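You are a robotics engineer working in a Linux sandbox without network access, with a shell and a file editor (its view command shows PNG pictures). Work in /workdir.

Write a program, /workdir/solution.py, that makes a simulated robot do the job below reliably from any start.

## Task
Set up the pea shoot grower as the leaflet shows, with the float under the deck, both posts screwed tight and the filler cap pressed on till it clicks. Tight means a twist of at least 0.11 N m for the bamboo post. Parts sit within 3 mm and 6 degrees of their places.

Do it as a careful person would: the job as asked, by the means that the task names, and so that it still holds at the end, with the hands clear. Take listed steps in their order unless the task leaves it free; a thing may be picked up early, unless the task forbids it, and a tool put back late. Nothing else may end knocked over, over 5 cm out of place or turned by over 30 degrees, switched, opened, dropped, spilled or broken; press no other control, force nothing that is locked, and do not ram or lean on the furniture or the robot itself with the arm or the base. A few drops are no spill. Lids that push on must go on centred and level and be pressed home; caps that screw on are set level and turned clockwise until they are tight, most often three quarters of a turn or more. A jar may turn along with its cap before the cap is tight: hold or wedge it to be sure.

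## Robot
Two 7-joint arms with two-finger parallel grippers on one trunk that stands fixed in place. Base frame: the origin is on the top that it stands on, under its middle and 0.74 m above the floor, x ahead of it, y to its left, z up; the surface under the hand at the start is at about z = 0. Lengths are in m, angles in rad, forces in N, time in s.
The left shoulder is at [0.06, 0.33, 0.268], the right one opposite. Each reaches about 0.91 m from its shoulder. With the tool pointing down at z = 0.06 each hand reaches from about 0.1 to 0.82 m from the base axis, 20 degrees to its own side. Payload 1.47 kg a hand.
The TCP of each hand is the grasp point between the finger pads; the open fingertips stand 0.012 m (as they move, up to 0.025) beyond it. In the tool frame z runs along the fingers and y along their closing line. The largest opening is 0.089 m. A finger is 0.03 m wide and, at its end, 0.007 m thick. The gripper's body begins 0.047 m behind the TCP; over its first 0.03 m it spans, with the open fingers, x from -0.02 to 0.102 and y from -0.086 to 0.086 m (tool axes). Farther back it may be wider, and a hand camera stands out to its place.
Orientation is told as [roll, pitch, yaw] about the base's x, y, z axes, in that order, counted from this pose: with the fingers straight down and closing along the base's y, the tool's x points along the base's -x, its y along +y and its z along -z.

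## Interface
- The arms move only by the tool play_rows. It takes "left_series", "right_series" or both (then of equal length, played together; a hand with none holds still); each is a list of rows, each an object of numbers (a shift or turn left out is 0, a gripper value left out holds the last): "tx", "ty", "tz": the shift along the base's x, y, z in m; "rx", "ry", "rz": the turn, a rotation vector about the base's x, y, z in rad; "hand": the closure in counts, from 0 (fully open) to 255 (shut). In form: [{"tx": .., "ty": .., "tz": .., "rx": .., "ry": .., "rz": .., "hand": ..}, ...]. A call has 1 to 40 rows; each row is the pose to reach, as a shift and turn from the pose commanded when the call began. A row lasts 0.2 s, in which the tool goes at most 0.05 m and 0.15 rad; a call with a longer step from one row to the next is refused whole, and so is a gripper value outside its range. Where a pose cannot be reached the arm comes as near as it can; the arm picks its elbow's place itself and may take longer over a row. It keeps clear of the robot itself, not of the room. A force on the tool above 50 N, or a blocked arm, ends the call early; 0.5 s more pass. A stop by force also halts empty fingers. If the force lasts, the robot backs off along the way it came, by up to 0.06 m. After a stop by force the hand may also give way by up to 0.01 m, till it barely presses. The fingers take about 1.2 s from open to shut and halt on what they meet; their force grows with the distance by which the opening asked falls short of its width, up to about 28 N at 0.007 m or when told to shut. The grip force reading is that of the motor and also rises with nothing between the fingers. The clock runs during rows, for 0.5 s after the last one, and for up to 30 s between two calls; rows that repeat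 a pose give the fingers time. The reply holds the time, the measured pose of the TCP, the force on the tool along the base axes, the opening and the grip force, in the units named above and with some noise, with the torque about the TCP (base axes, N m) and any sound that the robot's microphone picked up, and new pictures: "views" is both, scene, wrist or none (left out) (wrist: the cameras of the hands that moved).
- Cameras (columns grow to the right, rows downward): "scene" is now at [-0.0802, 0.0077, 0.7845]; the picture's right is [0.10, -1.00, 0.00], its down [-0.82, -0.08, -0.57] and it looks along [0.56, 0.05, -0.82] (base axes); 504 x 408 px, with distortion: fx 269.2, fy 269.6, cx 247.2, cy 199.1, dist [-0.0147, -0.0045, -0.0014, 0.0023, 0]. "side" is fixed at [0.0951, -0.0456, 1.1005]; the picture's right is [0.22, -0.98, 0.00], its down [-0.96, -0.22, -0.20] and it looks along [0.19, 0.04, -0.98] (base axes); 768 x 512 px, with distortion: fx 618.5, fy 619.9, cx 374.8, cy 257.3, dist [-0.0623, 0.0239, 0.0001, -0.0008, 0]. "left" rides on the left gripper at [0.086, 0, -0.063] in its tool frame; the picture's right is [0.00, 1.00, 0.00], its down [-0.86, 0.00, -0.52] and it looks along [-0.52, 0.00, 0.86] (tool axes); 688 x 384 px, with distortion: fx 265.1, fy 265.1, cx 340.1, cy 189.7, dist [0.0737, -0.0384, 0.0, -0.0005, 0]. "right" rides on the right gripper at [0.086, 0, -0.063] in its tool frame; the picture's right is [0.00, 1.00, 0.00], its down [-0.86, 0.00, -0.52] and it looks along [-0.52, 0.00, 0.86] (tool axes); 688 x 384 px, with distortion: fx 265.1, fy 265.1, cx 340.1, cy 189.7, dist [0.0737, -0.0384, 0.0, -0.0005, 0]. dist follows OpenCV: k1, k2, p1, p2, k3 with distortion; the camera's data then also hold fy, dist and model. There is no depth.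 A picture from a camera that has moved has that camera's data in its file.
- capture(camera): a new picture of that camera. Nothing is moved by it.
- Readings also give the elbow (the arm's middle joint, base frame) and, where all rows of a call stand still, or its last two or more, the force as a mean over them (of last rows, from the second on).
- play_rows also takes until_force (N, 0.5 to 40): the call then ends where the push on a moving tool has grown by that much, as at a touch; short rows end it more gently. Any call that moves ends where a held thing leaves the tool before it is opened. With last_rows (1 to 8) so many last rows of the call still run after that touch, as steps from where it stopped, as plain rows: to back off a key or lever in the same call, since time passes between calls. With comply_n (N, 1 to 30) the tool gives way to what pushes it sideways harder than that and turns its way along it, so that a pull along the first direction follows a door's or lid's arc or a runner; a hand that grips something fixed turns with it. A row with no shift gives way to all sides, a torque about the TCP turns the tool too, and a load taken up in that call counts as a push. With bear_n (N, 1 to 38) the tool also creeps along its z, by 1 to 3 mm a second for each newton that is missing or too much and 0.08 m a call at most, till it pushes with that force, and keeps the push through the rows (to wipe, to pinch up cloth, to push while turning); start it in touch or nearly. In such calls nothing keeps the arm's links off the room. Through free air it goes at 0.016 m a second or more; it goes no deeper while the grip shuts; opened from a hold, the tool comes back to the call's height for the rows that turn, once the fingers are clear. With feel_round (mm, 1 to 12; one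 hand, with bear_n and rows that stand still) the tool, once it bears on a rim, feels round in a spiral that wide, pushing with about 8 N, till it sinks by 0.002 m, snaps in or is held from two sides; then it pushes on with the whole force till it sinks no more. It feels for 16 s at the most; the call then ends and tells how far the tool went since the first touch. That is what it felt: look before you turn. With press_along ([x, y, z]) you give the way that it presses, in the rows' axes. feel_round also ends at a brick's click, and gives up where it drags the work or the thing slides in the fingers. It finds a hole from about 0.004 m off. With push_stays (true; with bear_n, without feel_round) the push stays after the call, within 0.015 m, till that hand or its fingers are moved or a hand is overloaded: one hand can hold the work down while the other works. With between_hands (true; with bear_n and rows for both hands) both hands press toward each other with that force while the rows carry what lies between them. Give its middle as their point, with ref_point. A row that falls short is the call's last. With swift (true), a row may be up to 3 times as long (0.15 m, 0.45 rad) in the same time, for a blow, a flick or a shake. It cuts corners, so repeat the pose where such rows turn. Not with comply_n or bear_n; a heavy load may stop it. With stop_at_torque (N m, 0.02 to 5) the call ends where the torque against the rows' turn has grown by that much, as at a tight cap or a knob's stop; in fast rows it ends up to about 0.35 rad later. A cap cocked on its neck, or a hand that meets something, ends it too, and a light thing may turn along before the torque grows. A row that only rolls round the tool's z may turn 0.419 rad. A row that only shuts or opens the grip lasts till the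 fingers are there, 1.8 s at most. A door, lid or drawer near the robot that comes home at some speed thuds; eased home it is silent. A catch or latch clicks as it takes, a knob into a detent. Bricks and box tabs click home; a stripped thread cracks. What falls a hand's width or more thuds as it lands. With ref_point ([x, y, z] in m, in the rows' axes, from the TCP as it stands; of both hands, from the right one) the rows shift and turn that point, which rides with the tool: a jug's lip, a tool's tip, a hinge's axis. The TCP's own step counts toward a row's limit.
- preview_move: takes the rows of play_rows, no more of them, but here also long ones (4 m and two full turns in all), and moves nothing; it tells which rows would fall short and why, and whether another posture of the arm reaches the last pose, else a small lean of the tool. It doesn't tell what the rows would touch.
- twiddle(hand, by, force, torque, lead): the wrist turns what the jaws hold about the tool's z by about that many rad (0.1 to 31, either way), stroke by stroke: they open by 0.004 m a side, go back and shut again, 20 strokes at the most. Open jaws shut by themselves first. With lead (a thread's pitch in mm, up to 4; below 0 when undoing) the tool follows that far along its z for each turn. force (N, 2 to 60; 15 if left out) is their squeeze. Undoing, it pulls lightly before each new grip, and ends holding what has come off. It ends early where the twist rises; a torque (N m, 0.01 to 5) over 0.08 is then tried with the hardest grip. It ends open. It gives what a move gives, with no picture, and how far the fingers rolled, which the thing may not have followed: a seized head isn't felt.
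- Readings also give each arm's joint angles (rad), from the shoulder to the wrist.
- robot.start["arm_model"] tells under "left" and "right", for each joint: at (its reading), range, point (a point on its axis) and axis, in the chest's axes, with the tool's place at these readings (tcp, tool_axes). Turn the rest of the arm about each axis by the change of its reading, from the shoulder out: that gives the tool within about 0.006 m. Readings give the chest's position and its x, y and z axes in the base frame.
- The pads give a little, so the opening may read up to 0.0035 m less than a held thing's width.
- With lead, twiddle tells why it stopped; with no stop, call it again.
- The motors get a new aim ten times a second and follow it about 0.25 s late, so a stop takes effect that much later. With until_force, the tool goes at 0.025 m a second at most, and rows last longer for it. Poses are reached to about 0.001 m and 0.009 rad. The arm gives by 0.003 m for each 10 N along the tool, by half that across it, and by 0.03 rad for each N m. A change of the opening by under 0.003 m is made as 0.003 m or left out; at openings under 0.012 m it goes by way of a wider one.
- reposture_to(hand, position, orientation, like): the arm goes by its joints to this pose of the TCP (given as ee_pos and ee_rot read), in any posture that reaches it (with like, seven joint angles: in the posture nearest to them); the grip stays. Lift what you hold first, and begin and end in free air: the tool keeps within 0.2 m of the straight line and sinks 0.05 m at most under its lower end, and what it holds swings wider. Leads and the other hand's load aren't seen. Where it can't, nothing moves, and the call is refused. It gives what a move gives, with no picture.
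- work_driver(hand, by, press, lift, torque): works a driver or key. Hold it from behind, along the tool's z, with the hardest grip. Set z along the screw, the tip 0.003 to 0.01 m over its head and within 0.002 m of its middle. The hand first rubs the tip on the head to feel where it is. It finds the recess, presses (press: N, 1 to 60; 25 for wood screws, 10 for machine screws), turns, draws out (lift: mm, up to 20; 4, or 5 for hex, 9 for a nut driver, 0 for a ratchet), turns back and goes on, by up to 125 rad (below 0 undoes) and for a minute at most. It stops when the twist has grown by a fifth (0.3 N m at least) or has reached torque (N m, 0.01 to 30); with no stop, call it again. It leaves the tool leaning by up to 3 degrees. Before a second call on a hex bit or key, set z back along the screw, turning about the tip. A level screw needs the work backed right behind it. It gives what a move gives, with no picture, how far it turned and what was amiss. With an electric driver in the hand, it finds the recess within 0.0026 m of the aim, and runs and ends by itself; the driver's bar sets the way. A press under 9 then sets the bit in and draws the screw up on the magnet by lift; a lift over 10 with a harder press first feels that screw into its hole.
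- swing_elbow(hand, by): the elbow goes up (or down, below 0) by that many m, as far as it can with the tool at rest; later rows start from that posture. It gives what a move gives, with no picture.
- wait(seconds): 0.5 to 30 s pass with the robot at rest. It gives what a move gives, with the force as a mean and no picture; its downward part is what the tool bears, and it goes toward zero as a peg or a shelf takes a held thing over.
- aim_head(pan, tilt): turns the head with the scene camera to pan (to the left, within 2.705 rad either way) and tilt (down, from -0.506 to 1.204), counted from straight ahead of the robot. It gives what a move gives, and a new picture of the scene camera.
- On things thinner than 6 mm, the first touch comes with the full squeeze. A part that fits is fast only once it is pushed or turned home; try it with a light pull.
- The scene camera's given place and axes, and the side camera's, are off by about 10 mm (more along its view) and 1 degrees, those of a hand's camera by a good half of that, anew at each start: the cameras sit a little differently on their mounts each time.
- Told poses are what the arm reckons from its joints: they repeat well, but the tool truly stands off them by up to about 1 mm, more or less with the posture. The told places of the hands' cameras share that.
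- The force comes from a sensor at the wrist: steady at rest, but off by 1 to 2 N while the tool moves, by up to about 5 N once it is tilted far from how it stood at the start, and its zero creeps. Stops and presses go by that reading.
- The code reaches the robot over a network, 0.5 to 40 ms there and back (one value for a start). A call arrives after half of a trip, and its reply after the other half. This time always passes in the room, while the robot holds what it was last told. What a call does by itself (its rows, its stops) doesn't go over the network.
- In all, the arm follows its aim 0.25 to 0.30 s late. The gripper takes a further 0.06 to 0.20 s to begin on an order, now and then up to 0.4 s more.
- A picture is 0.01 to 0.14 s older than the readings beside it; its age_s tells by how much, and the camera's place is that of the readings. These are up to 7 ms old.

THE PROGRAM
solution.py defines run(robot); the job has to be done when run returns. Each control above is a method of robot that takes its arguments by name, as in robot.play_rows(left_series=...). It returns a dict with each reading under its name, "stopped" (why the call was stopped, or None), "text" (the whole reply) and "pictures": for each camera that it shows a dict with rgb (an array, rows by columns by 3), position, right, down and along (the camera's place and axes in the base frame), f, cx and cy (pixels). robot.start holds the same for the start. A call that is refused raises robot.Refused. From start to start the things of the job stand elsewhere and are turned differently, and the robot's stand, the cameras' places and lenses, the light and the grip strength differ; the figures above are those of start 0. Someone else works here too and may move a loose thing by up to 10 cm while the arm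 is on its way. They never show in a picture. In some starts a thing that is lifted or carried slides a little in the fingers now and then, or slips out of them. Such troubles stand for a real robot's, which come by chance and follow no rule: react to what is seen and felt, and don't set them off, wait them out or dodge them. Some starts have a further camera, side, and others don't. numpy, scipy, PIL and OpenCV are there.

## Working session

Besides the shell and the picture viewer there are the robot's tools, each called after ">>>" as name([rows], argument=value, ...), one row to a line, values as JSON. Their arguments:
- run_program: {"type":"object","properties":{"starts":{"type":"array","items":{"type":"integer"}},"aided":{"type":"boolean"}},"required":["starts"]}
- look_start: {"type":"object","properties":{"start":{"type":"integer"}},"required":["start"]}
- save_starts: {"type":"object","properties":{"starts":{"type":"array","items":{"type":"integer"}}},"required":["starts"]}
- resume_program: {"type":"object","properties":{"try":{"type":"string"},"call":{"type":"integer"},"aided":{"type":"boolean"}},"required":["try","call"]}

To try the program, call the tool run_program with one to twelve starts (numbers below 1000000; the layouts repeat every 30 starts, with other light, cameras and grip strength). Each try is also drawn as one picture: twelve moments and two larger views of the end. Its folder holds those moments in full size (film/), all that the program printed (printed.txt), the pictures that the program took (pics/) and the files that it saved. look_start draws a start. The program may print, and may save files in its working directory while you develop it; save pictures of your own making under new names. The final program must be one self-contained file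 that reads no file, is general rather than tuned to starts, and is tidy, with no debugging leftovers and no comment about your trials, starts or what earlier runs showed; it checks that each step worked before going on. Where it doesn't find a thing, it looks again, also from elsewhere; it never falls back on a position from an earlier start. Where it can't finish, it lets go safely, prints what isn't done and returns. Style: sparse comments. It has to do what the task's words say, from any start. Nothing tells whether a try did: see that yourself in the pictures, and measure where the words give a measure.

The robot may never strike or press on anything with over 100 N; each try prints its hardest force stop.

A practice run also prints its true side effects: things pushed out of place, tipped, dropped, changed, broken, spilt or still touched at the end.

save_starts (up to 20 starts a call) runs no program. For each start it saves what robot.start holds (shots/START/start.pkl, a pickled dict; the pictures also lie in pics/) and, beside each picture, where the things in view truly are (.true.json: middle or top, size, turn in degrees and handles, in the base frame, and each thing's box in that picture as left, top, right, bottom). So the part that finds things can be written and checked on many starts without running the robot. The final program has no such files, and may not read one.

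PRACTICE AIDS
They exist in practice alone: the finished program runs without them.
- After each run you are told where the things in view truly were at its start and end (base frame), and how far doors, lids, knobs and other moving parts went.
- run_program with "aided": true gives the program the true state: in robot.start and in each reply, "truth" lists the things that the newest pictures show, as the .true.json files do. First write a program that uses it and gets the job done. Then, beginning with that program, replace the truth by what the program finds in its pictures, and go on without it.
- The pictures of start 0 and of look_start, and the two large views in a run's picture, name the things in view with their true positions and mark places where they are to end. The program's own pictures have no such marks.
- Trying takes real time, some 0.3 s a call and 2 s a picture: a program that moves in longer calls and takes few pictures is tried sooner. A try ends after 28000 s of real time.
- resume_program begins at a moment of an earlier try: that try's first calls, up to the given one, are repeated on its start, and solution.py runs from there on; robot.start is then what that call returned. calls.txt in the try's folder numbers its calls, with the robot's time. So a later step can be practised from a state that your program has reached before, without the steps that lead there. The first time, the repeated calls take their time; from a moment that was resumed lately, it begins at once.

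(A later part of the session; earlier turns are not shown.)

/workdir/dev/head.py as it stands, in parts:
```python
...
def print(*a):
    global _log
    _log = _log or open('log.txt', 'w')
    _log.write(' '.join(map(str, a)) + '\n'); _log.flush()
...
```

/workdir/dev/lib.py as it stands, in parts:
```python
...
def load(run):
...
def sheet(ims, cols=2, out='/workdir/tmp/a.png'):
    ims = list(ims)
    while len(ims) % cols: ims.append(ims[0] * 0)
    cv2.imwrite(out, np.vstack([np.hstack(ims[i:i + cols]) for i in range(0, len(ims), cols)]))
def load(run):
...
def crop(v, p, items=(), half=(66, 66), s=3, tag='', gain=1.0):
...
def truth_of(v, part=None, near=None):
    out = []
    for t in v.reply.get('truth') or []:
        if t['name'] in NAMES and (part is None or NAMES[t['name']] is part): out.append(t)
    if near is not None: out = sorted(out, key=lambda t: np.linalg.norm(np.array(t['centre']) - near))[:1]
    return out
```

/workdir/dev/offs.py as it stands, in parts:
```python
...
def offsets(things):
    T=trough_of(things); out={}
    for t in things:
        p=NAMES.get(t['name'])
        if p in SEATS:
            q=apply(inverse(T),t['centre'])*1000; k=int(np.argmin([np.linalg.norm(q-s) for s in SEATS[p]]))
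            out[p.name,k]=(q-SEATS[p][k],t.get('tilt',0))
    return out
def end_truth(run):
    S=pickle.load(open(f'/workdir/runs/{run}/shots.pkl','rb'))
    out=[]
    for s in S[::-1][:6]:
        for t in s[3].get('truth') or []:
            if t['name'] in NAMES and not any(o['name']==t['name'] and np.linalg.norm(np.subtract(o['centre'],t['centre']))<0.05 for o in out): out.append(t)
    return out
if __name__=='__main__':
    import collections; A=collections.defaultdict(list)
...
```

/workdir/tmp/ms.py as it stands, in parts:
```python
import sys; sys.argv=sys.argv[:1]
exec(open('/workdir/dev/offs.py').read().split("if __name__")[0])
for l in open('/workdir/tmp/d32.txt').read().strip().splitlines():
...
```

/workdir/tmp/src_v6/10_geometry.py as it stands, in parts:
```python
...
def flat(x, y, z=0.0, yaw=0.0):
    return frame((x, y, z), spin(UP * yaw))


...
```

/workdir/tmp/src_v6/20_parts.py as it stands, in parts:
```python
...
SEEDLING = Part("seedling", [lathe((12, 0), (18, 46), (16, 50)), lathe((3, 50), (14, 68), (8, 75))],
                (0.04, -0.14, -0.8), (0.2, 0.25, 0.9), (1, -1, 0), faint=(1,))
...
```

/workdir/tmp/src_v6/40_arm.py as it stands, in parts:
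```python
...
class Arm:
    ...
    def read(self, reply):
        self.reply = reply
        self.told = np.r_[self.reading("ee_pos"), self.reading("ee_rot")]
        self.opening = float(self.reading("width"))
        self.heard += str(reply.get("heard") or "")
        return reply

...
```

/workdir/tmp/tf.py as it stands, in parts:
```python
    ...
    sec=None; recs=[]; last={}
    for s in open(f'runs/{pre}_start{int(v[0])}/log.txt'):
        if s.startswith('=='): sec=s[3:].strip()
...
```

>>> run_program(starts=[124,125,126,129,131,158,100,103,104,107,108,113], aided=true)

```text
start 124: the program ran to its end; ended at 764 s after 272 calls; force stops 0; side effects: none; picture: runs/035_start124/film.png
truly, at the start (base frame, m): grower trough middle [0.346, 0.034, 0.043], turned -94.0 degrees; water float middle [0.251, 0.307, 0.045], turned -87.0 degrees; pot deck middle [0.449, 0.353, 0.031], turned -87.0 degrees; plant pot middle [0.345, -0.196, 0.032], turned -92.0 degrees; seedling middle [0.24, -0.192, 0.041], turned -92.0 degrees; seedling dome middle [0.45, -0.2, 0.043], turned -92.0 degrees; plant pot middle [0.347, -0.289, 0.032], turned 125.0 degrees; seedling middle [0.237, -0.277, 0.041], turned -92.0 degrees; seedling dome middle [0.447, -0.285, 0.043], turned -92.0 degrees; plant pot middle [0.338, -0.366, 0.032], turned -92.0 degrees; seedling middle [0.233, -0.362, 0.041], turned -92.0 degrees; seedling dome middle [0.443, -0.37, 0.043], turned -92.0 degrees; bamboo rail middle [0.344, 0.347, 0.018], turned -87.0 degrees; filler cap middle [0.254, 0.247, 0.012], turned -87.0 degrees; bamboo post middle [0.244, 0.437, 0.07], turned -87.0 degrees; bamboo post middle [0.247, 0.372, 0.07], turned -87.0 degrees
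truly, at the end (base frame, m): grower trough middle [0.346, 0.033, 0.043], turned -94.0 degrees; water float middle [0.296, -0.001, 0.049], turned -136.0 degrees; pot deck middle [0.331, 0.034, 0.075], turned -94.0 degrees; plant pot middle [0.351, 0.111, 0.053], turned 68.0 degrees; seedling middle [0.351, 0.113, 0.066], turned -39.0 degrees; seedling dome middle [0.352, 0.112, 0.108], turned 9.0 degrees; plant pot middle [0.345, 0.032, 0.053], turned 164.0 degrees; seedling middle [0.345, 0.033, 0.066], turned -53.0 degrees; seedling dome middle [0.345, 0.032, 0.108], turned -52.0 degrees; plant pot middle [0.339, -0.044, 0.053], turned -20.0 degrees; seedling middle [0.34, -0.044, 0.066], turned 36.0 degrees; seedling dome middle [0.339, -0.045, 0.108], turned -6.0 degrees; bamboo rail middle [0.402, 0.029, 0.193], turned -95.0 degrees; filler cap middle [0.303, 0.075, 0.084], turned -106.0 degrees; bamboo post middle [0.395, -0.071, 0.138], turned -158.0 degrees; bamboo post middle [0.41, 0.129, 0.138], turned -131.0 degrees
real 701 cpu 33

start 125: the program ran to its end; ended at 819 s after 291 calls; force stops 0; side effects: none; picture: runs/035_start125/film.png
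truly, at the start (base frame, m): grower trough middle [0.359, 0.023, 0.043], turned -47.0 degrees; water float middle [0.252, 0.309, 0.045], turned -90.0 degrees; pot deck middle [0.452, 0.345, 0.031], turned -90.0 degrees; plant pot middle [0.349, -0.21, 0.032], turned -98.0 degrees; seedling middle [0.245, -0.196, 0.041], turned -98.0 degrees; seedling dome middle [0.453, -0.224, 0.043], turned -98.0 degrees; plant pot middle [0.321, -0.289, 0.032], turned -109.0 degrees; seedling middle [0.234, -0.28, 0.041], turned -98.0 degrees; seedling dome middle [0.442, -0.308, 0.043], turned -98.0 degrees; plant pot middle [0.326, -0.378, 0.032], turned -98.0 degrees; seedling middle [0.222, -0.364, 0.041], turned -98.0 degrees; seedling dome middle [0.43, -0.393, 0.043], turned -98.0 degrees; bamboo rail middle [0.347, 0.344, 0.018], turned -90.0 degrees; filler cap middle [0.252, 0.249, 0.012], turned -90.0 degrees; bamboo post middle [0.252, 0.439, 0.07], turned -90.0 degrees; bamboo post middle [0.252, 0.374, 0.07], turned -90.0 degrees
truly, at the end (base frame, m): grower trough middle [0.359, 0.024, 0.043], turned -47.0 degrees; water float middle [0.351, -0.037, 0.049], turned -91.0 degrees; pot deck middle [0.348, 0.014, 0.075], turned -47.0 degrees; plant pot middle [0.305, 0.081, 0.053], turned -69.0 degrees; seedling middle [0.305, 0.081, 0.066], turned -162.0 degrees; seedling dome middle [0.305, 0.082, 0.108], turned -144.0 degrees; plant pot middle [0.358, 0.024, 0.053], turned -64.0 degrees; seedling middle [0.357, 0.025, 0.066], turned -69.0 degrees; seedling dome middle [0.358, 0.024, 0.108], turned -55.0 degrees; plant pot middle [0.413, -0.033, 0.053], turned -8.0 degrees; seedling middle [0.413, -0.033, 0.066], turned 23.0 degrees; seedling dome middle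 [0.413, -0.032, 0.108], turned 35.0 degrees; bamboo rail middle [0.401, 0.062, 0.193], turned -47.0 degrees; filler cap middle [0.299, 0.021, 0.084], turned -121.0 degrees; bamboo post middle [0.47, -0.01, 0.138], turned -159.0 degrees; bamboo post middle [0.332, 0.135, 0.138], turned -132.0 degrees
t169 deck: it does not go onto its seat
real 780 cpu 43

start 126: the program ran to its end; ended at 727 s after 255 calls; force stops 0; side effects: none; picture: runs/035_start126/film.png
truly, at the start (base frame, m): grower trough middle [0.321, 0.018, 0.043], turned -21.0 degrees; water float middle [0.232, 0.338, 0.045], turned -98.0 degrees; pot deck middle [0.435, 0.345, 0.031], turned -98.0 degrees; plant pot middle [0.35, -0.187, 0.032], turned -87.0 degrees; seedling middle [0.245, -0.192, 0.041], turned -87.0 degrees; seedling dome middle [0.455, -0.181, 0.043], turned -87.0 degrees; plant pot middle [0.355, -0.272, 0.032], turned -87.0 degrees; seedling middle [0.25, -0.277, 0.041], turned -87.0 degrees; seedling dome middle [0.459, -0.266, 0.043], turned -87.0 degrees; plant pot middle [0.359, -0.357, 0.032], turned -87.0 degrees; seedling middle [0.254, -0.362, 0.041], turned -87.0 degrees; seedling dome middle [0.464, -0.351, 0.043], turned -87.0 degrees; bamboo rail middle [0.331, 0.359, 0.018], turned -98.0 degrees; filler cap middle [0.223, 0.278, 0.012], turned -98.0 degrees; bamboo post middle [0.25, 0.466, 0.07], turned -98.0 degrees; bamboo post middle [0.241, 0.402, 0.07], turned -98.0 degrees
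truly, at the end (base frame, m): grower trough middle [0.322, 0.021, 0.043], turned -21.0 degrees; water float middle [0.341, -0.037, 0.049], turned -74.0 degrees; pot deck middle [0.317, 0.007, 0.075], turned -21.0 degrees; plant pot middle [0.25, 0.048, 0.053], turned -50.0 degrees; seedling middle [0.248, 0.048, 0.066], turned -122.0 degrees; seedling dome middle [0.25, 0.048, 0.108], turned -123.0 degrees; plant pot middle [0.321, 0.02, 0.053], turned -49.0 degrees; seedling middle [0.321, 0.018, 0.066], turned -92.0 degrees; seedling dome middle [0.322, 0.019, 0.108], turned -48.0 degrees; plant pot middle [0.394, -0.008, 0.053], turned -63.0 degrees; seedling middle [0.396, -0.008, 0.066], turned -121.0 degrees; seedling dome middle [0.395, -0.009, 0.108], turned -49.0 degrees; bamboo rail middle [0.343, 0.074, 0.193], turned 159.0 degrees; filler cap middle [0.269, -0.007, 0.084], turned -134.0 degrees; bamboo post middle [0.436, 0.038, 0.138], turned -158.0 degrees; bamboo post middle [0.25, 0.11, 0.138], turned -162.0 degrees
t597 dome: it is no longer where it was seen
real 669 cpu 27

start 129: the program ran to its end; ended at 767 s after 265 calls; force stops 0; side effects: none; picture: runs/035_start129/film.png
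truly, at the start (base frame, m): grower trough middle [0.294, 0.031, 0.043], turned 99.0 degrees; water float middle [0.248, 0.305, 0.045], turned -84.0 degrees; pot deck middle [0.443, 0.36, 0.031], turned -84.0 degrees; plant pot middle [0.336, -0.196, 0.032], turned -87.0 degrees; seedling middle [0.231, -0.201, 0.041], turned -87.0 degrees; seedling dome middle [0.44, -0.192, 0.043], turned -87.0 degrees; plant pot middle [0.34, -0.281, 0.032], turned -87.0 degrees; seedling middle [0.235, -0.286, 0.041], turned -87.0 degrees; seedling dome middle [0.444, -0.276, 0.043], turned -87.0 degrees; plant pot middle [0.344, -0.366, 0.032], turned -87.0 degrees; seedling middle [0.239, -0.371, 0.041], turned -87.0 degrees; seedling dome middle [0.448, -0.361, 0.043], turned -87.0 degrees; bamboo rail middle [0.339, 0.35, 0.018], turned -84.0 degrees; filler cap middle [0.254, 0.246, 0.012], turned -84.0 degrees; bamboo post middle [0.235, 0.435, 0.07], turned -84.0 degrees; bamboo post middle [0.241, 0.37, 0.07], turned -84.0 degrees
truly, at the end (base frame, m): grower trough middle [0.294, 0.033, 0.043], turned 98.0 degrees; water float middle [0.335, 0.078, 0.049], turned -121.0 degrees; pot deck middle [0.309, 0.035, 0.075], turned 98.0 degrees; plant pot middle [0.307, -0.044, 0.053], turned -93.0 degrees; seedling middle [0.306, -0.042, 0.066], turned -79.0 degrees; seedling dome middle [0.306, -0.044, 0.108], turned -50.0 degrees; plant pot middle [0.295, 0.033, 0.053], turned -49.0 degrees; seedling middle [0.295, 0.034, 0.066], turned -36.0 degrees; seedling dome middle [0.295, 0.033, 0.108], turned -35.0 degrees; plant pot middle [0.283, 0.109, 0.053], turned -19.0 degrees; seedling middle [0.284, 0.109, 0.066], turned -34.0 degrees; seedling dome middle [0.283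, 0.109, 0.108], turned -19.0 degrees; bamboo rail middle [0.238, 0.026, 0.193], turned -82.0 degrees; filler cap middle [0.345, 0.0, 0.084], turned -136.0 degrees; bamboo post middle [0.223, 0.124, 0.138], turned -174.0 degrees; bamboo post middle [0.251, -0.074, 0.138], turned -160.0 degrees
real 697 cpu 32

start 131: the program ran to its end; ended at 781 s after 271 calls; force stops 0; side effects: none; picture: runs/035_start131/film.png
truly, at the start (base frame, m): grower trough middle [0.358, 0.016, 0.043], turned -83.0 degrees; water float middle [0.241, 0.294, 0.045], turned -96.0 degrees; pot deck middle [0.444, 0.31, 0.031], turned -96.0 degrees; plant pot middle [0.35, -0.195, 0.032], turned -92.0 degrees; seedling middle [0.245, -0.191, 0.041], turned -92.0 degrees; seedling dome middle [0.454, -0.199, 0.043], turned -92.0 degrees; plant pot middle [0.316, -0.281, 0.032], turned 78.0 degrees; seedling middle [0.241, -0.276, 0.041], turned -92.0 degrees; seedling dome middle [0.451, -0.284, 0.043], turned -92.0 degrees; plant pot middle [0.343, -0.365, 0.032], turned -92.0 degrees; seedling middle [0.238, -0.361, 0.041], turned -92.0 degrees; seedling dome middle [0.448, -0.369, 0.043], turned -92.0 degrees; bamboo rail middle [0.339, 0.32, 0.018], turned -96.0 degrees; filler cap middle [0.235, 0.235, 0.012], turned -96.0 degrees; bamboo post middle [0.254, 0.424, 0.07], turned -96.0 degrees; bamboo post middle [0.248, 0.359, 0.07], turned -96.0 degrees
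truly, at the end (base frame, m): grower trough middle [0.358, 0.016, 0.043], turned -83.0 degrees; water float middle [0.315, -0.029, 0.049], turned -134.0 degrees; pot deck middle [0.342, 0.014, 0.075], turned -83.0 degrees; plant pot middle [0.347, 0.093, 0.053], turned -56.0 degrees; seedling middle [0.348, 0.094, 0.066], turned -5.0 degrees; seedling dome middle [0.348, 0.092, 0.108], turned 20.0 degrees; plant pot middle [0.356, 0.016, 0.053], turned 114.0 degrees; seedling middle [0.356, 0.016, 0.066], turned -53.0 degrees; seedling dome middle [0.356, 0.017, 0.108], turned -55.0 degrees; plant pot middle [0.365, -0.06, 0.053], turned -7.0 degrees; seedling middle [0.367, -0.059, 0.066], turned 44.0 degrees; seedling dome middle [0.366, -0.061, 0.108], turned -42.0 degrees; bamboo rail middle [0.414, 0.022, 0.193], turned -83.0 degrees; filler cap middle [0.306, 0.05, 0.084], turned -117.0 degrees; bamboo post middle [0.426, -0.076, 0.138], turned -164.0 degrees; bamboo post middle [0.402, 0.122, 0.138], turned -131.0 degrees
t690 dome: it is not in the fingers as it should be
real 706 cpu 31

start 158: the program ran to its end; ended at 693 s after 232 calls; force stops 0; side effects: none; picture: runs/035_start158/film.png
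truly, at the start (base frame, m): grower trough middle [0.289, 0.079, 0.043], turned 147.0 degrees; water float middle [0.199, 0.344, 0.045], turned -89.0 degrees; pot deck middle [0.399, 0.381, 0.031], turned -90.0 degrees; plant pot middle [0.295, -0.135, 0.032], turned -89.0 degrees; seedling middle [0.19, -0.137, 0.041], turned -89.0 degrees; seedling dome middle [0.4, -0.134, 0.043], turned -89.0 degrees; plant pot middle [0.297, -0.22, 0.032], turned -89.0 degrees; seedling middle [0.192, -0.222, 0.041], turned -89.0 degrees; seedling dome middle [0.402, -0.219, 0.043], turned -89.0 degrees; plant pot middle [0.298, -0.305, 0.032], turned -89.0 degrees; seedling middle [0.193, -0.307, 0.041], turned -89.0 degrees; seedling dome middle [0.403, -0.304, 0.043], turned -89.0 degrees; bamboo rail middle [0.294, 0.38, 0.018], turned -89.0 degrees; filler cap middle [0.2, 0.284, 0.012], turned -89.0 degrees; bamboo post middle [0.198, 0.474, 0.07], turned -89.0 degrees; bamboo post middle [0.198, 0.409, 0.07], turned -89.0 degrees
truly, at the end (base frame, m): grower trough middle [0.289, 0.079, 0.043], turned 147.0 degrees; water float middle [0.282, 0.139, 0.049], turned -92.0 degrees; pot deck middle [0.298, 0.092, 0.075], turned 147.0 degrees; plant pot middle [0.355, 0.038, 0.053], turned -138.0 degrees; seedling middle [0.355, 0.036, 0.066], turned -89.0 degrees; seedling dome middle [0.355, 0.038, 0.108], turned -64.0 degrees; plant pot middle [0.29, 0.08, 0.053], turned -63.0 degrees; seedling middle [0.289, 0.081, 0.066], turned -79.0 degrees; seedling dome middle [0.29, 0.08, 0.108], turned -46.0 degrees; plant pot middle [0.225, 0.122, 0.053], turned -17.0 degrees; seedling middle [0.225, 0.121, 0.066], turned -32.0 degrees; seedling dome middle [0.225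, 0.122, 0.108], turned -14.0 degrees; bamboo rail middle [0.258, 0.032, 0.193], turned 147.0 degrees; filler cap middle [0.348, 0.096, 0.084], turned -123.0 degrees; bamboo post middle [0.174, 0.086, 0.138], turned 144.0 degrees; bamboo post middle [0.342, -0.023, 0.138], turned -168.0 degrees
real 634 cpu 27

start 100: the program ran to its end; ended at 775 s after 281 calls; force stops 0; side effects: none; picture: runs/035_start100/film.png
truly, at the start (base frame, m): grower trough middle [0.322, 0.014, 0.043], turned 17.0 degrees; water float middle [0.253, 0.252, 0.045], turned -91.0 degrees; pot deck middle [0.453, 0.285, 0.031], turned -91.0 degrees; plant pot middle [0.355, -0.21, 0.032], turned -90.0 degrees; seedling middle [0.25, -0.21, 0.041], turned -90.0 degrees; seedling dome middle [0.46, -0.209, 0.043], turned -90.0 degrees; plant pot middle [0.37, -0.304, 0.032], turned -70.0 degrees; seedling middle [0.251, -0.295, 0.041], turned -90.0 degrees; seedling dome middle [0.461, -0.294, 0.043], turned -90.0 degrees; plant pot middle [0.356, -0.38, 0.032], turned -90.0 degrees; seedling middle [0.251, -0.38, 0.041], turned -90.0 degrees; seedling dome middle [0.461, -0.379, 0.043], turned -90.0 degrees; bamboo rail middle [0.349, 0.286, 0.018], turned -91.0 degrees; filler cap middle [0.252, 0.192, 0.012], turned -91.0 degrees; bamboo post middle [0.255, 0.382, 0.07], turned -91.0 degrees; bamboo post middle [0.254, 0.317, 0.07], turned -91.0 degrees
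truly, at the end (base frame, m): grower trough middle [0.321, 0.015, 0.043], turned 17.0 degrees; water float middle [0.373, -0.019, 0.049], turned -133.0 degrees; pot deck middle [0.326, 0.0, 0.075], turned 17.0 degrees; plant pot middle [0.247, -0.008, 0.053], turned -163.0 degrees; seedling middle [0.247, -0.009, 0.066], turned -75.0 degrees; seedling dome middle [0.247, -0.007, 0.108], turned -88.0 degrees; plant pot middle [0.322, 0.013, 0.053], turned -23.0 degrees; seedling middle [0.324, 0.013, 0.066], turned -59.0 degrees; seedling dome middle [0.323, 0.013, 0.108], turned -43.0 degrees; plant pot middle [0.397, 0.036, 0.053], turned -88.0 degrees; seedling middle [0.397, 0.035, 0.066], turned -105.0 degrees; seedling dome middle [0.397, 0.036, 0.108], turned -103.0 degrees; bamboo rail middle [0.306, 0.07, 0.193], turned -163.0 degrees; filler cap middle [0.298, -0.041, 0.084], turned -119.0 degrees; bamboo post middle [0.401, 0.099, 0.138], turned -128.0 degrees; bamboo post middle [0.209, 0.042, 0.138], turned -145.0 degrees
real 721 cpu 36

start 103: the program ran to its end; ended at 779 s after 278 calls; force stops 0; side effects: none; picture: runs/035_start103/film.png
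truly, at the start (base frame, m): grower trough middle [0.381, 0.014, 0.043], turned -18.0 degrees; water float middle [0.258, 0.309, 0.045], turned -91.0 degrees; pot deck middle [0.459, 0.341, 0.031], turned -91.0 degrees; plant pot middle [0.347, -0.206, 0.032], turned -92.0 degrees; seedling middle [0.242, -0.203, 0.041], turned -92.0 degrees; seedling dome middle [0.452, -0.208, 0.043], turned -92.0 degrees; plant pot middle [0.345, -0.291, 0.032], turned -92.0 degrees; seedling middle [0.24, -0.288, 0.041], turned -92.0 degrees; seedling dome middle [0.45, -0.293, 0.043], turned -92.0 degrees; plant pot middle [0.342, -0.375, 0.032], turned -92.0 degrees; seedling middle [0.237, -0.373, 0.041], turned -92.0 degrees; seedling dome middle [0.447, -0.378, 0.043], turned -92.0 degrees; bamboo rail middle [0.354, 0.342, 0.018], turned -91.0 degrees; filler cap middle [0.257, 0.249, 0.012], turned -91.0 degrees; bamboo post middle [0.26, 0.439, 0.07], turned -91.0 degrees; bamboo post middle [0.259, 0.374, 0.07], turned -91.0 degrees
truly, at the end (base frame, m): grower trough middle [0.381, 0.014, 0.043], turned -18.0 degrees; water float middle [0.403, -0.042, 0.049], turned -69.0 degrees; pot deck middle [0.376, 0.0, 0.075], turned -18.0 degrees; plant pot middle [0.306, 0.037, 0.053], turned 161.0 degrees; seedling middle [0.305, 0.036, 0.066], turned -125.0 degrees; seedling dome middle [0.306, 0.037, 0.108], turned -124.0 degrees; plant pot middle [0.38, 0.012, 0.053], turned -48.0 degrees; seedling middle [0.38, 0.014, 0.066], turned -73.0 degrees; seedling dome middle [0.38, 0.012, 0.108], turned -49.0 degrees; plant pot middle [0.454, -0.011, 0.053], turned -79.0 degrees; seedling middle [0.456, -0.011, 0.066], turned -126.0 degrees; seedling dome middle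 [0.454, -0.011, 0.108], turned -140.0 degrees; bamboo rail middle [0.398, 0.068, 0.193], turned 162.0 degrees; filler cap middle [0.329, -0.018, 0.084], turned -124.0 degrees; bamboo post middle [0.494, 0.038, 0.138], turned -153.0 degrees; bamboo post middle [0.303, 0.099, 0.138], turned 154.0 degrees
real 714 cpu 30

start 104: the program ran to its end; ended at 685 s after 226 calls; force stops 0; side effects: none; picture: runs/035_start104/film.png
truly, at the start (base frame, m): grower trough middle [0.34, -0.023, 0.043], turned 123.0 degrees; water float middle [0.199, 0.255, 0.045], turned -91.0 degrees; pot deck middle [0.399, 0.287, 0.031], turned -91.0 degrees; plant pot middle [0.305, -0.26, 0.032], turned -91.0 degrees; seedling middle [0.2, -0.259, 0.041], turned -91.0 degrees; seedling dome middle [0.41, -0.261, 0.043], turned -91.0 degrees; plant pot middle [0.304, -0.345, 0.032], turned -91.0 degrees; seedling middle [0.199, -0.343, 0.041], turned -91.0 degrees; seedling dome middle [0.409, -0.346, 0.043], turned -91.0 degrees; plant pot middle [0.303, -0.43, 0.032], turned -91.0 degrees; seedling middle [0.198, -0.428, 0.041], turned -91.0 degrees; seedling dome middle [0.408, -0.431, 0.043], turned -91.0 degrees; bamboo rail middle [0.294, 0.288, 0.018], turned -91.0 degrees; filler cap middle [0.198, 0.195, 0.012], turned -91.0 degrees; bamboo post middle [0.2, 0.385, 0.07], turned -91.0 degrees; bamboo post middle [0.199, 0.32, 0.07], turned -91.0 degrees
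truly, at the end (base frame, m): grower trough middle [0.34, -0.023, 0.043], turned 123.0 degrees; water float middle [0.358, 0.034, 0.049], turned -118.0 degrees; pot deck middle [0.354, -0.015, 0.075], turned 123.0 degrees; plant pot middle [0.384, -0.088, 0.053], turned -148.0 degrees; seedling middle [0.383, -0.088, 0.066], turned -90.0 degrees; seedling dome middle [0.384, -0.088, 0.108], turned -72.0 degrees; plant pot middle [0.343, -0.023, 0.053], turned -42.0 degrees; seedling middle [0.342, -0.024, 0.066], turned -45.0 degrees; seedling dome middle [0.341, -0.023, 0.108], turned -43.0 degrees; plant pot middle [0.3, 0.043, 0.053], turned -13.0 degrees; seedling middle [0.299, 0.043, 0.066], turned 0.0 degrees; seedling dome middle [0.299, 0.043, 0.108], turned -28.0 degrees; bamboo rail middle [0.292, -0.054, 0.193], turned -57.0 degrees; filler cap middle [0.401, -0.031, 0.084], turned -104.0 degrees; bamboo post middle [0.238, 0.03, 0.138], turned -174.0 degrees; bamboo post middle [0.347, -0.138, 0.138], turned -141.0 degrees
real 645 cpu 28

start 107: the program ran to its end; ended at 837 s after 304 calls; force stops 0; side effects: none; picture: runs/035_start107/film.png
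truly, at the start (base frame, m): grower trough middle [0.332, -0.022, 0.043], turned -171.0 degrees; water float middle [0.242, 0.328, 0.045], turned -95.0 degrees; pot deck middle [0.444, 0.346, 0.031], turned -95.0 degrees; plant pot middle [0.354, -0.209, 0.032], turned -90.0 degrees; seedling middle [0.249, -0.208, 0.041], turned -90.0 degrees; seedling dome middle [0.459, -0.209, 0.043], turned -90.0 degrees; plant pot middle [0.353, -0.294, 0.032], turned -90.0 degrees; seedling middle [0.248, -0.293, 0.041], turned -90.0 degrees; seedling dome middle [0.458, -0.294, 0.043], turned -90.0 degrees; plant pot middle [0.353, -0.379, 0.032], turned -90.0 degrees; seedling middle [0.248, -0.378, 0.041], turned -90.0 degrees; seedling dome middle [0.458, -0.379, 0.043], turned -90.0 degrees; bamboo rail middle [0.34, 0.355, 0.018], turned -95.0 degrees; filler cap middle [0.237, 0.269, 0.012], turned -95.0 degrees; bamboo post middle [0.253, 0.458, 0.07], turned -95.0 degrees; bamboo post middle [0.248, 0.393, 0.07], turned -95.0 degrees
truly, at the end (base frame, m): grower trough middle [0.332, -0.023, 0.043], turned -171.0 degrees; water float middle [0.287, 0.018, 0.049], turned -42.0 degrees; pot deck middle [0.331, -0.007, 0.075], turned -171.0 degrees; plant pot middle [0.41, -0.011, 0.053], turned -66.0 degrees; seedling middle [0.411, -0.009, 0.066], turned 2.0 degrees; seedling dome middle [0.41, -0.011, 0.108], turned -52.0 degrees; plant pot middle [0.334, -0.021, 0.053], turned -34.0 degrees; seedling middle [0.334, -0.021, 0.066], turned -65.0 degrees; seedling dome middle [0.334, -0.022, 0.108], turned -51.0 degrees; plant pot middle [0.257, -0.033, 0.053], turned -100.0 degrees; seedling middle [0.257, -0.033, 0.066], turned -7.0 degrees; seedling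 dome middle [0.256, -0.033, 0.108], turned -40.0 degrees; bamboo rail middle [0.34, -0.079, 0.193], turned -171.0 degrees; filler cap middle [0.365, 0.029, 0.084], turned -117.0 degrees; bamboo post middle [0.242, -0.094, 0.138], turned 172.0 degrees; bamboo post middle [0.44, -0.064, 0.138], turned -150.0 degrees
t220 post: it does not go onto its seat
t517 pot: it is no longer where it was seen
t749 dome: it is not in the fingers as it should be
real 789 cpu 41

start 108: the program ran to its end; ended at 755 s after 269 calls; force stops 0; side effects: none; picture: runs/035_start108/film.png
truly, at the start (base frame, m): grower trough middle [0.372, 0.067, 0.043], turned -162.0 degrees; water float middle [0.263, 0.295, 0.045], turned -90.0 degrees; pot deck middle [0.463, 0.33, 0.031], turned -90.0 degrees; plant pot middle [0.338, -0.208, 0.032], turned -84.0 degrees; seedling middle [0.234, -0.219, 0.041], turned -84.0 degrees; seedling dome middle [0.443, -0.196, 0.043], turned -84.0 degrees; plant pot middle [0.364, -0.296, 0.032], turned -48.0 degrees; seedling middle [0.243, -0.303, 0.041], turned -84.0 degrees; seedling dome middle [0.452, -0.281, 0.043], turned -84.0 degrees; plant pot middle [0.357, -0.377, 0.032], turned -84.0 degrees; seedling middle [0.252, -0.388, 0.041], turned -84.0 degrees; seedling dome middle [0.461, -0.365, 0.043], turned -84.0 degrees; bamboo rail middle [0.358, 0.33, 0.018], turned -90.0 degrees; filler cap middle [0.263, 0.235, 0.012], turned -90.0 degrees; bamboo post middle [0.263, 0.425, 0.07], turned -90.0 degrees; bamboo post middle [0.263, 0.36, 0.07], turned -90.0 degrees
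truly, at the end (base frame, m): grower trough middle [0.372, 0.067, 0.043], turned -163.0 degrees; water float middle [0.321, 0.099, 0.049], turned -133.0 degrees; pot deck middle [0.368, 0.08, 0.075], turned -163.0 degrees; plant pot middle [0.447, 0.091, 0.053], turned -50.0 degrees; seedling middle [0.447, 0.091, 0.066], turned -53.0 degrees; seedling dome middle [0.446, 0.091, 0.108], turned -52.0 degrees; plant pot middle [0.371, 0.067, 0.053], turned -1.0 degrees; seedling middle [0.372, 0.068, 0.066], turned -52.0 degrees; seedling dome middle [0.372, 0.067, 0.108], turned -37.0 degrees; plant pot middle [0.297, 0.044, 0.053], turned -67.0 degrees; seedling middle [0.296, 0.044, 0.066], turned -11.0 degrees; seedling dome middle [0.297, 0.044, 0.108], turned -22.0 degrees; bamboo rail middle [0.389, 0.012, 0.193], turned -163.0 degrees; filler cap middle [0.396, 0.122, 0.084], turned -102.0 degrees; bamboo post middle [0.293, -0.018, 0.138], turned 167.0 degrees; bamboo post middle [0.484, 0.042, 0.138], turned -132.0 degrees
t431 pot: it is no longer where it was seen
real 708 cpu 32

start 113: the program ran to its end; ended at 778 s after 264 calls; force stops 0; side effects: none; picture: runs/035_start113/film.png
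truly, at the start (base frame, m): grower trough middle [0.341, 0.008, 0.043], turned -158.0 degrees; water float middle [0.249, 0.311, 0.045], turned -94.0 degrees; pot deck middle [0.451, 0.331, 0.031], turned -95.0 degrees; plant pot middle [0.352, -0.203, 0.032], turned -98.0 degrees; seedling middle [0.248, -0.188, 0.041], turned -98.0 degrees; seedling dome middle [0.456, -0.218, 0.043], turned -98.0 degrees; plant pot middle [0.34, -0.287, 0.032], turned -98.0 degrees; seedling middle [0.236, -0.272, 0.041], turned -98.0 degrees; seedling dome middle [0.444, -0.302, 0.043], turned -98.0 degrees; plant pot middle [0.328, -0.371, 0.032], turned -98.0 degrees; seedling middle [0.224, -0.356, 0.041], turned -98.0 degrees; seedling dome middle [0.432, -0.386, 0.043], turned -98.0 degrees; bamboo rail middle [0.346, 0.339, 0.018], turned -94.0 degrees; filler cap middle [0.244, 0.252, 0.012], turned -94.0 degrees; bamboo post middle [0.259, 0.441, 0.07], turned -94.0 degrees; bamboo post middle [0.254, 0.376, 0.07], turned -94.0 degrees
truly, at the end (base frame, m): grower trough middle [0.341, 0.008, 0.043], turned -158.0 degrees; water float middle [0.288, 0.038, 0.049], turned 167.0 degrees; pot deck middle [0.336, 0.022, 0.075], turned -158.0 degrees; plant pot middle [0.413, 0.038, 0.053], turned -63.0 degrees; seedling middle [0.413, 0.038, 0.066], turned 11.0 degrees; seedling dome middle [0.413, 0.039, 0.108], turned -62.0 degrees; plant pot middle [0.341, 0.009, 0.053], turned -46.0 degrees; seedling middle [0.34, 0.011, 0.066], turned -75.0 degrees; seedling dome middle [0.341, 0.009, 0.108], turned -47.0 degrees; plant pot middle [0.269, -0.02, 0.053], turned 28.0 degrees; seedling middle [0.271, -0.019, 0.066], turned -31.0 degrees; seedling dome middle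 [0.269, -0.02, 0.108], turned -31.0 degrees; bamboo rail middle [0.362, -0.045, 0.193], turned -158.0 degrees; filler cap middle [0.361, 0.065, 0.084], turned -113.0 degrees; bamboo post middle [0.27, -0.082, 0.138], turned 173.0 degrees; bamboo post middle [0.455, -0.007, 0.138], turned -141.0 degrees
t136 filler cap: it is no longer where it was seen
real 701 cpu 34
```

```bash
cd /workdir && cat > tmp/st.py <<'E'
import sys
RUN=sys.argv[1]; sys.argv=sys.argv[:1]
exec(open('/workdir/dev/offs.py').read().split("if __name__")[0])
E_=[];P_=[]
for d in sorted(glob.glob(f'/workdir/runs/{RUN}_start*')):
    S=pickle.load(open(d+'/shots.pkl','rb')); print(d[-8:])
    for l in open(d+'/log.txt'):
        if l.startswith('STRAY'):
            v=np.array(l.split()[1:],float); o=offsets(S[int(v[0])][3]['truth']); m=v[1:].reshape(-1,2)
            t=np.array([o.get((n,k),[np.full(3,np.nan)])[0][:2] for n in('seedling','pot') for k in range(3)])
            E_+=list(m[:3]-t[:3]); P_+=list(m[3:6]-t[3:])
            print('  %3d'%v[0],' '.join('(%4.1f,%4.1f|%4.1f,%4.1f)'%(*a,*b) for a,b in zip(m[:3],t[:3])),'max %.1f|%.1f'%(np.linalg.norm(m[:3],axis=1).max(),np.linalg.norm(t[:3],axis=1).max()),'pots %.1f'%np.linalg.norm(t[3:],axis=1).max())
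        if 'NUDGE' in l: print('       ',l.split('[')[1].split(']')[0],l[l.index('cost'):].strip())
    o=offsets(end_truth(d.split('/')[-1])); print('   END',' '.join('%s %.1f'%(n,max(np.linalg.norm(x[0][:2]) for (a,k),x in o.items() if a==n)) for n in sorted({a for a,k in o})))
print('seed err',np.nanmean(E_,0),np.nanstd(E_,0),'pot err',np.nanmean(P_,0),np.nanstd(P_,0))
E
python3 tmp/st.py 035
```

```text
start100
   73 (-2.2, 0.4| 0.4,-1.7) ( 0.9,-1.4| 2.0,-2.3) ( 0.9, 1.3| 0.4,-2.9) max 2.2|3.0 pots 1.4
         2.2 -0.1 cost 2.5 along -0.94
   76 (-1.1,-0.0| 1.6,-1.0) ( 1.1,-1.4| 2.0,-2.3) ( 0.8, 1.2| 0.4,-2.9) max 1.8|3.0 pots 1.4
        -1.5  1.2 cost 1.8 along -1.00
   79 (-1.1, 0.1| 1.6,-1.0) ( 1.2,-1.4| 2.0,-2.3) ( 1.0, 1.3| 0.4,-2.9) max 1.8|3.0 pots 1.4
        -1.7  1.1 cost 1.8 along -0.99
   82 (-1.3, 0.4| 1.6,-1.0) ( 0.5,-0.6| 1.3,-1.0) ( 0.6, 1.3| 0.4,-2.9) max 1.4|3.0 pots 1.4
   END deck 1.3 dome 2.2 filler cap 2.2 float 1.4 post 0.4 pot 1.7 rail 220.0 seedling 3.0
start103
   72 (-0.9,-1.3|-0.7,-1.1) (-0.7, 2.9|-0.9, 3.7) ( 1.6, 2.1| 2.8, 2.4) max 3.0|3.8 pots 1.8
         0.  -3.1 cost 0.7 along -1.00
   75 (-0.2,-1.3|-0.7,-1.1) (-0.4, 2.5|-0.6, 2.7) ( 2.1, 1.9| 2.8, 2.4) max 2.8|3.7 pots 1.8
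        -2.6 -1.5 cost 2.2 along 1.00
   78 (-0.4,-1.1|-0.7,-1.1) (-0.6, 2.4|-0.6, 2.7) ( 1.3, 0.9| 2.2, 1.2) max 2.5|2.8 pots 1.8
        -0.2 -2.7 cost 0.5 along -1.00
   81 (-0.2,-1.1|-0.7,-1.1) (-0.3, 2.0|-1.6, 2.4) ( 1.2, 1.1| 2.2, 1.2) max 2.0|2.9 pots 0.8
        -0.4 -2.2 cost 0.9 along 0.99
   END deck 0.5 dome 1.4 filler cap 1.4 float 0.8 post 0.3 pot 1.4 rail 277.2 seedling 2.1
start104
   67 (-0.5, 0.1|-0.3, 0.5) (-1.1, 0.4|-2.4,-0.8) (-0.2,-0.6| 0.3,-0.4) max 1.2|2.5 pots 2.0
   END deck 1.2 dome 0.9 filler cap 1.5 float 1.3 post 0.2 pot 2.0 rail 342.0 seedling 1.8
start107
   81 (-0.1, 1.3|-1.6,-1.8) (-1.3, 0.7|-2.2,-1.5) ( 1.6,-0.7|-0.6,-0.4) max 1.7|2.6 pots 2.1
         0.9 -0.9 cost 1.5 along 0.99
   84 ( 0.6, 0.7|-1.6,-1.8) (-1.2, 0.6|-2.2,-1.5) ( 2.1,-0.2|-0.6,-0.4) max 2.1|2.6 pots 2.1
        1.4 0.1 cost 1.4 along 0.98
   87 ( 0.5, 0.6|-1.6,-1.8) (-1.1, 0.5|-2.2,-1.5) ( 1.3,-0.2|-1.6,-0.3) max 1.3|2.6 pots 2.1
   END deck 1.4 dome 1.9 filler cap 1.6 float 0.3 post 0.3 pot 2.1 rail 434.1 seedling 2.5
start108
   69 ( 0.1, 1.3|-1.4, 1.1) ( 1.6, 1.3| 0.2,-0.5) ( 1.0, 0.3| 1.5, 0.1) max 2.1|1.7 pots 1.7
        1.3 1.8 cost 2.4 along 0.80
   72 ( 0.2, 1.3|-1.4, 1.1) (-0.5, 1.5|-0.7,-0.2) ( 0.9, 0.3| 1.5, 0.1) max 1.6|1.7 pots 1.7
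        -1.2  1.2 cost 0.5 along -1.00
   75 ( 0.0, 1.2|-1.4, 1.1) (-1.1, 1.4|-0.7,-0.2) ( 1.0, 0.3| 1.5, 0.1) max 1.8|1.7 pots 1.7
        -1.6  0.9 cost 0.3 along -1.00
   78 (-1.2, 2.6|-1.4, 1.1) (-0.1, 1.1|-0.7,-0.2) ( 0.9, 0.6| 1.5, 0.1) max 2.9|1.7 pots 1.7
        -1.5  2.2 cost 3.7 along -0.85
   END deck 1.2 dome 0.8 filler cap 0.9 float 1.0 post 0.5 pot 1.7 rail 319.3 seedling 1.7
start113
   69 (-1.6, 2.9|-0.9, 1.7) (-0.7,-0.9|-1.4,-2.5) ( 0.1, 0.7|-3.3, 0.3) max 3.3|3.3 pots 1.4
        -1.9  2.  cost 3.9 along -0.81
   72 (-1.8, 2.5|-0.9, 1.7) (-0.5,-1.0|-1.4,-2.5) ( 0.7, 0.4|-3.3, 0.3) max 3.1|3.3 pots 1.1
        -1.8  1.5 cost 4.3 along -0.72
   75 (-2.4, 2.3|-1.3, 0.8) (-1.0,-0.7|-1.4,-2.5) ( 0.1, 0.7|-3.3, 0.3) max 3.3|3.3 pots 1.1
        -2.3  0.9 cost 3.9 along -0.73
   78 (-1.6, 2.1| 0.0, 1.4) (-0.2,-1.1|-1.0,-1.6) ( 1.0, 0.3|-2.4,-0.1) max 2.6|2.4 pots 0.6
        -1.2  1.6 cost 3.5 along -0.87
   END deck 0.6 dome 0.9 filler cap 1.1 float 1.0 post 0.3 pot 0.6 rail 384.0 seedling 2.4
start124
   68 (-1.7,-0.5|-2.5, 0.3) ( 0.8, 0.9| 0.2, 0.2) ( 2.1, 0.5|-0.1,-0.1) max 2.2|2.6 pots 1.4
        0.  1.8 cost 1.7 along 1.00
   71 (-1.7,-0.8|-2.5, 0.3) ( 0.3,-0.3| 0.2, 0.2) ( 2.5, 0.6|-0.1,-0.1) max 2.6|2.6 pots 1.4
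        0.1 2.4 cost 1.5 along 1.00
   74 (-1.6,-0.7|-2.5, 0.3) ( 0.2,-0.3| 0.2, 0.2) ( 2.1, 1.0|-0.1, 0.9) max 2.3|2.6 pots 1.2
        -0.6  1.7 cost 2.1 along -1.00
   77 (-1.5,-0.6|-2.5, 0.3) ( 0.2,-0.2| 0.2, 0.2) ( 2.0, 1.1|-0.1, 0.9) max 2.3|2.6 pots 1.2
        -0.9  1.5 cost 2.0 along -1.00
   END deck 0.3 dome 2.1 filler cap 0.3 float 1.1 post 0.3 pot 1.2 rail 323.4 seedling 2.6
start125
   79 (-0.3, 0.4|-0.2, 1.0) (-1.3, 0.4|-2.0, 1.0) ( 3.8, 1.7| 1.8, 1.1) max 4.2|2.2 pots 1.2
        -3.2  1.1 cost 1.9 along -1.00
   82 (-1.0, 0.3|-0.9, 0.3) (-1.9, 0.1|-2.7, 0.3) ( 2.7, 1.1| 0.5,-0.3) max 2.9|2.7 pots 1.2
        -1.8  0.7 cost 1.9 along -1.00
   85 (-1.0, 0.3|-0.9, 0.3) (-2.0, 0.1|-2.7, 0.3) ( 2.7, 0.9| 0.5,-0.3) max 2.8|2.7 pots 1.3
        -1.7  0.8 cost 2.2 along -0.99
   88 (-1.3, 0.1|-0.9, 0.3) (-2.3,-0.1|-2.7, 0.3) ( 2.4, 0.8| 0.5,-0.3) max 2.5|2.7 pots 2.3
        -1.5  0.5 cost 1.8 along -1.00
   END deck 0.9 dome 2.9 filler cap 0.9 float 0.9 post 0.5 pot 1.9 rail 286.4 seedling 2.7
start126
   67 (-1.6, 0.5|-1.9, 0.4) (-1.4,-0.1|-0.5,-1.2) ( 0.3, 1.6| 0.4, 1.3) max 1.7|1.9 pots 2.2
         1.5 -1.8 cost 4.2 along 0.97
   70 (-0.7, 0.1|-0.6,-0.2) (-0.2,-0.1|-0.1,-2.2) ( 0.9, 1.4| 1.3, 1.6) max 1.7|2.2 pots 1.3
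        -1.5 -1.8 cost 3.7 along 0.83
   73 (-0.7, 0.0|-0.6,-0.2) ( 0.5,-0.3|-0.1,-2.2) ( 1.3, 0.3| 1.7, 0.7) max 1.3|2.2 pots 0.9
   END deck 0.2 dome 1.3 filler cap 0.8 float 0.5 post 0.4 pot 0.9 rail 285.2 seedling 2.2
start129
   66 (-0.1, 1.6| 1.7, 0.2) (-1.6, 2.4|-1.0, 0.8) ( 0.5,-1.0| 1.1,-0.4) max 2.9|1.7 pots 1.3
        1.8 2.4 cost 0.4 along -1.00
   69 (-0.3, 1.5| 1.7, 0.2) (-0.2, 0.7| 0.8,-0.5) ( 0.5,-1.1| 1.1,-0.4) max 1.5|1.7 pots 1.2
        1.5 0.2 cost 2.5 along 0.97
   72 (-1.2, 0.0| 1.5,-0.8) ( 0.0, 0.8| 0.8,-0.5) ( 3.1,-0.4| 1.1,-0.4) max 3.1|1.7 pots 1.6
        -0.7 -2.6 cost 1.5 along 0.99
   75 (-1.5,-0.2| 1.5,-0.8) ( 0.1, 0.7| 0.8,-0.5) ( 2.8,-0.4| 1.1,-0.4) max 2.8|1.7 pots 1.6
        -0.6 -2.1 cost 1.5 along 1.00
   END deck 0.5 dome 1.2 filler cap 1.3 float 0.3 post 0.2 pot 1.6 rail 339.6 seedling 1.7
start131
   65 (-2.5, 1.0|-3.0, 1.1) (-0.8, 0.1|-1.1,-0.5) ( 0.8, 2.1|-1.8, 1.2) max 2.7|3.2 pots 1.9
        -0.5 -2.7 cost 2.5 along -0.95
   68 (-1.0, 0.9|-1.0, 0.9) (-0.0, 0.2|-1.1,-0.5) ( 1.2, 1.5|-0.8, 1.1) max 1.9|1.4 pots 1.2
        -1.8  0.5 cost 3.9 along -0.92
   71 (-0.7, 0.6|-1.0, 0.9) ( 0.5, 0.6|-1.1,-0.5) ( 1.7, 1.4|-0.8, 1.1) max 2.2|1.4 pots 1.2
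        -1.6  1.2 cost 2.3 along -1.00
   74 (-1.0, 1.1|-1.0, 0.9) ( 0.0, 0.8|-1.1,-0.5) ( 0.5, 0.9|-1.8, 1.2) max 1.5|2.2 pots 1.4
        -1.3 -1.  cost 4.4 along -0.70
   END deck 0.8 dome 1.2 filler cap 2.0 float 1.1 post 0.4 pot 1.4 rail 306.4 seedling 2.2
start158
   65 (-1.6,-0.4|-2.2, 0.8) ( 0.7,-1.0| 1.0,-0.5) (-1.2,-0.1|-0.5,-0.0) max 1.6|2.3 pots 1.7
        -2.4  0.2 cost 0.8 along -1.00
   68 (-0.8, 0.0|-1.4, 1.3) ( 0.9,-1.0| 1.0,-0.5) (-1.2,-0.0|-0.5,-0.0) max 1.3|1.9 pots 1.0
   END deck 0.8 dome 0.5 filler cap 1.7 float 0.8 post 0.2 pot 0.5 rail 350.5 seedling 1.9
seed err [0.38 0.58] [1.39 1.1 ] pot err [0.01 0.  ] [0.47 0.44]
```

```bash
cd /workdir && cat > tmp/sc.py <<'E'
import sys; sys.argv=sys.argv[:1]
exec(open('/workdir/dev/offs.py').read().split("if __name__")[0])
ims=[]
for run,i in (('035_start100',73),('035_start113',69),('035_start125',79),('035_start129',66)):
    V=load(run); v=V[i]
    for t in truth_of(v,SEEDLING):
        c=np.array(t['centre']); T=flat(c[0],c[1],0.0285)
        ims.append(crop(v,c+[0,0,0.012],[],half=(42,42),s=4,tag=run[-3:],gain=1.6))
sheet(ims,cols=3)
E
python3 tmp/sc.py
```

```text
(no output)
```

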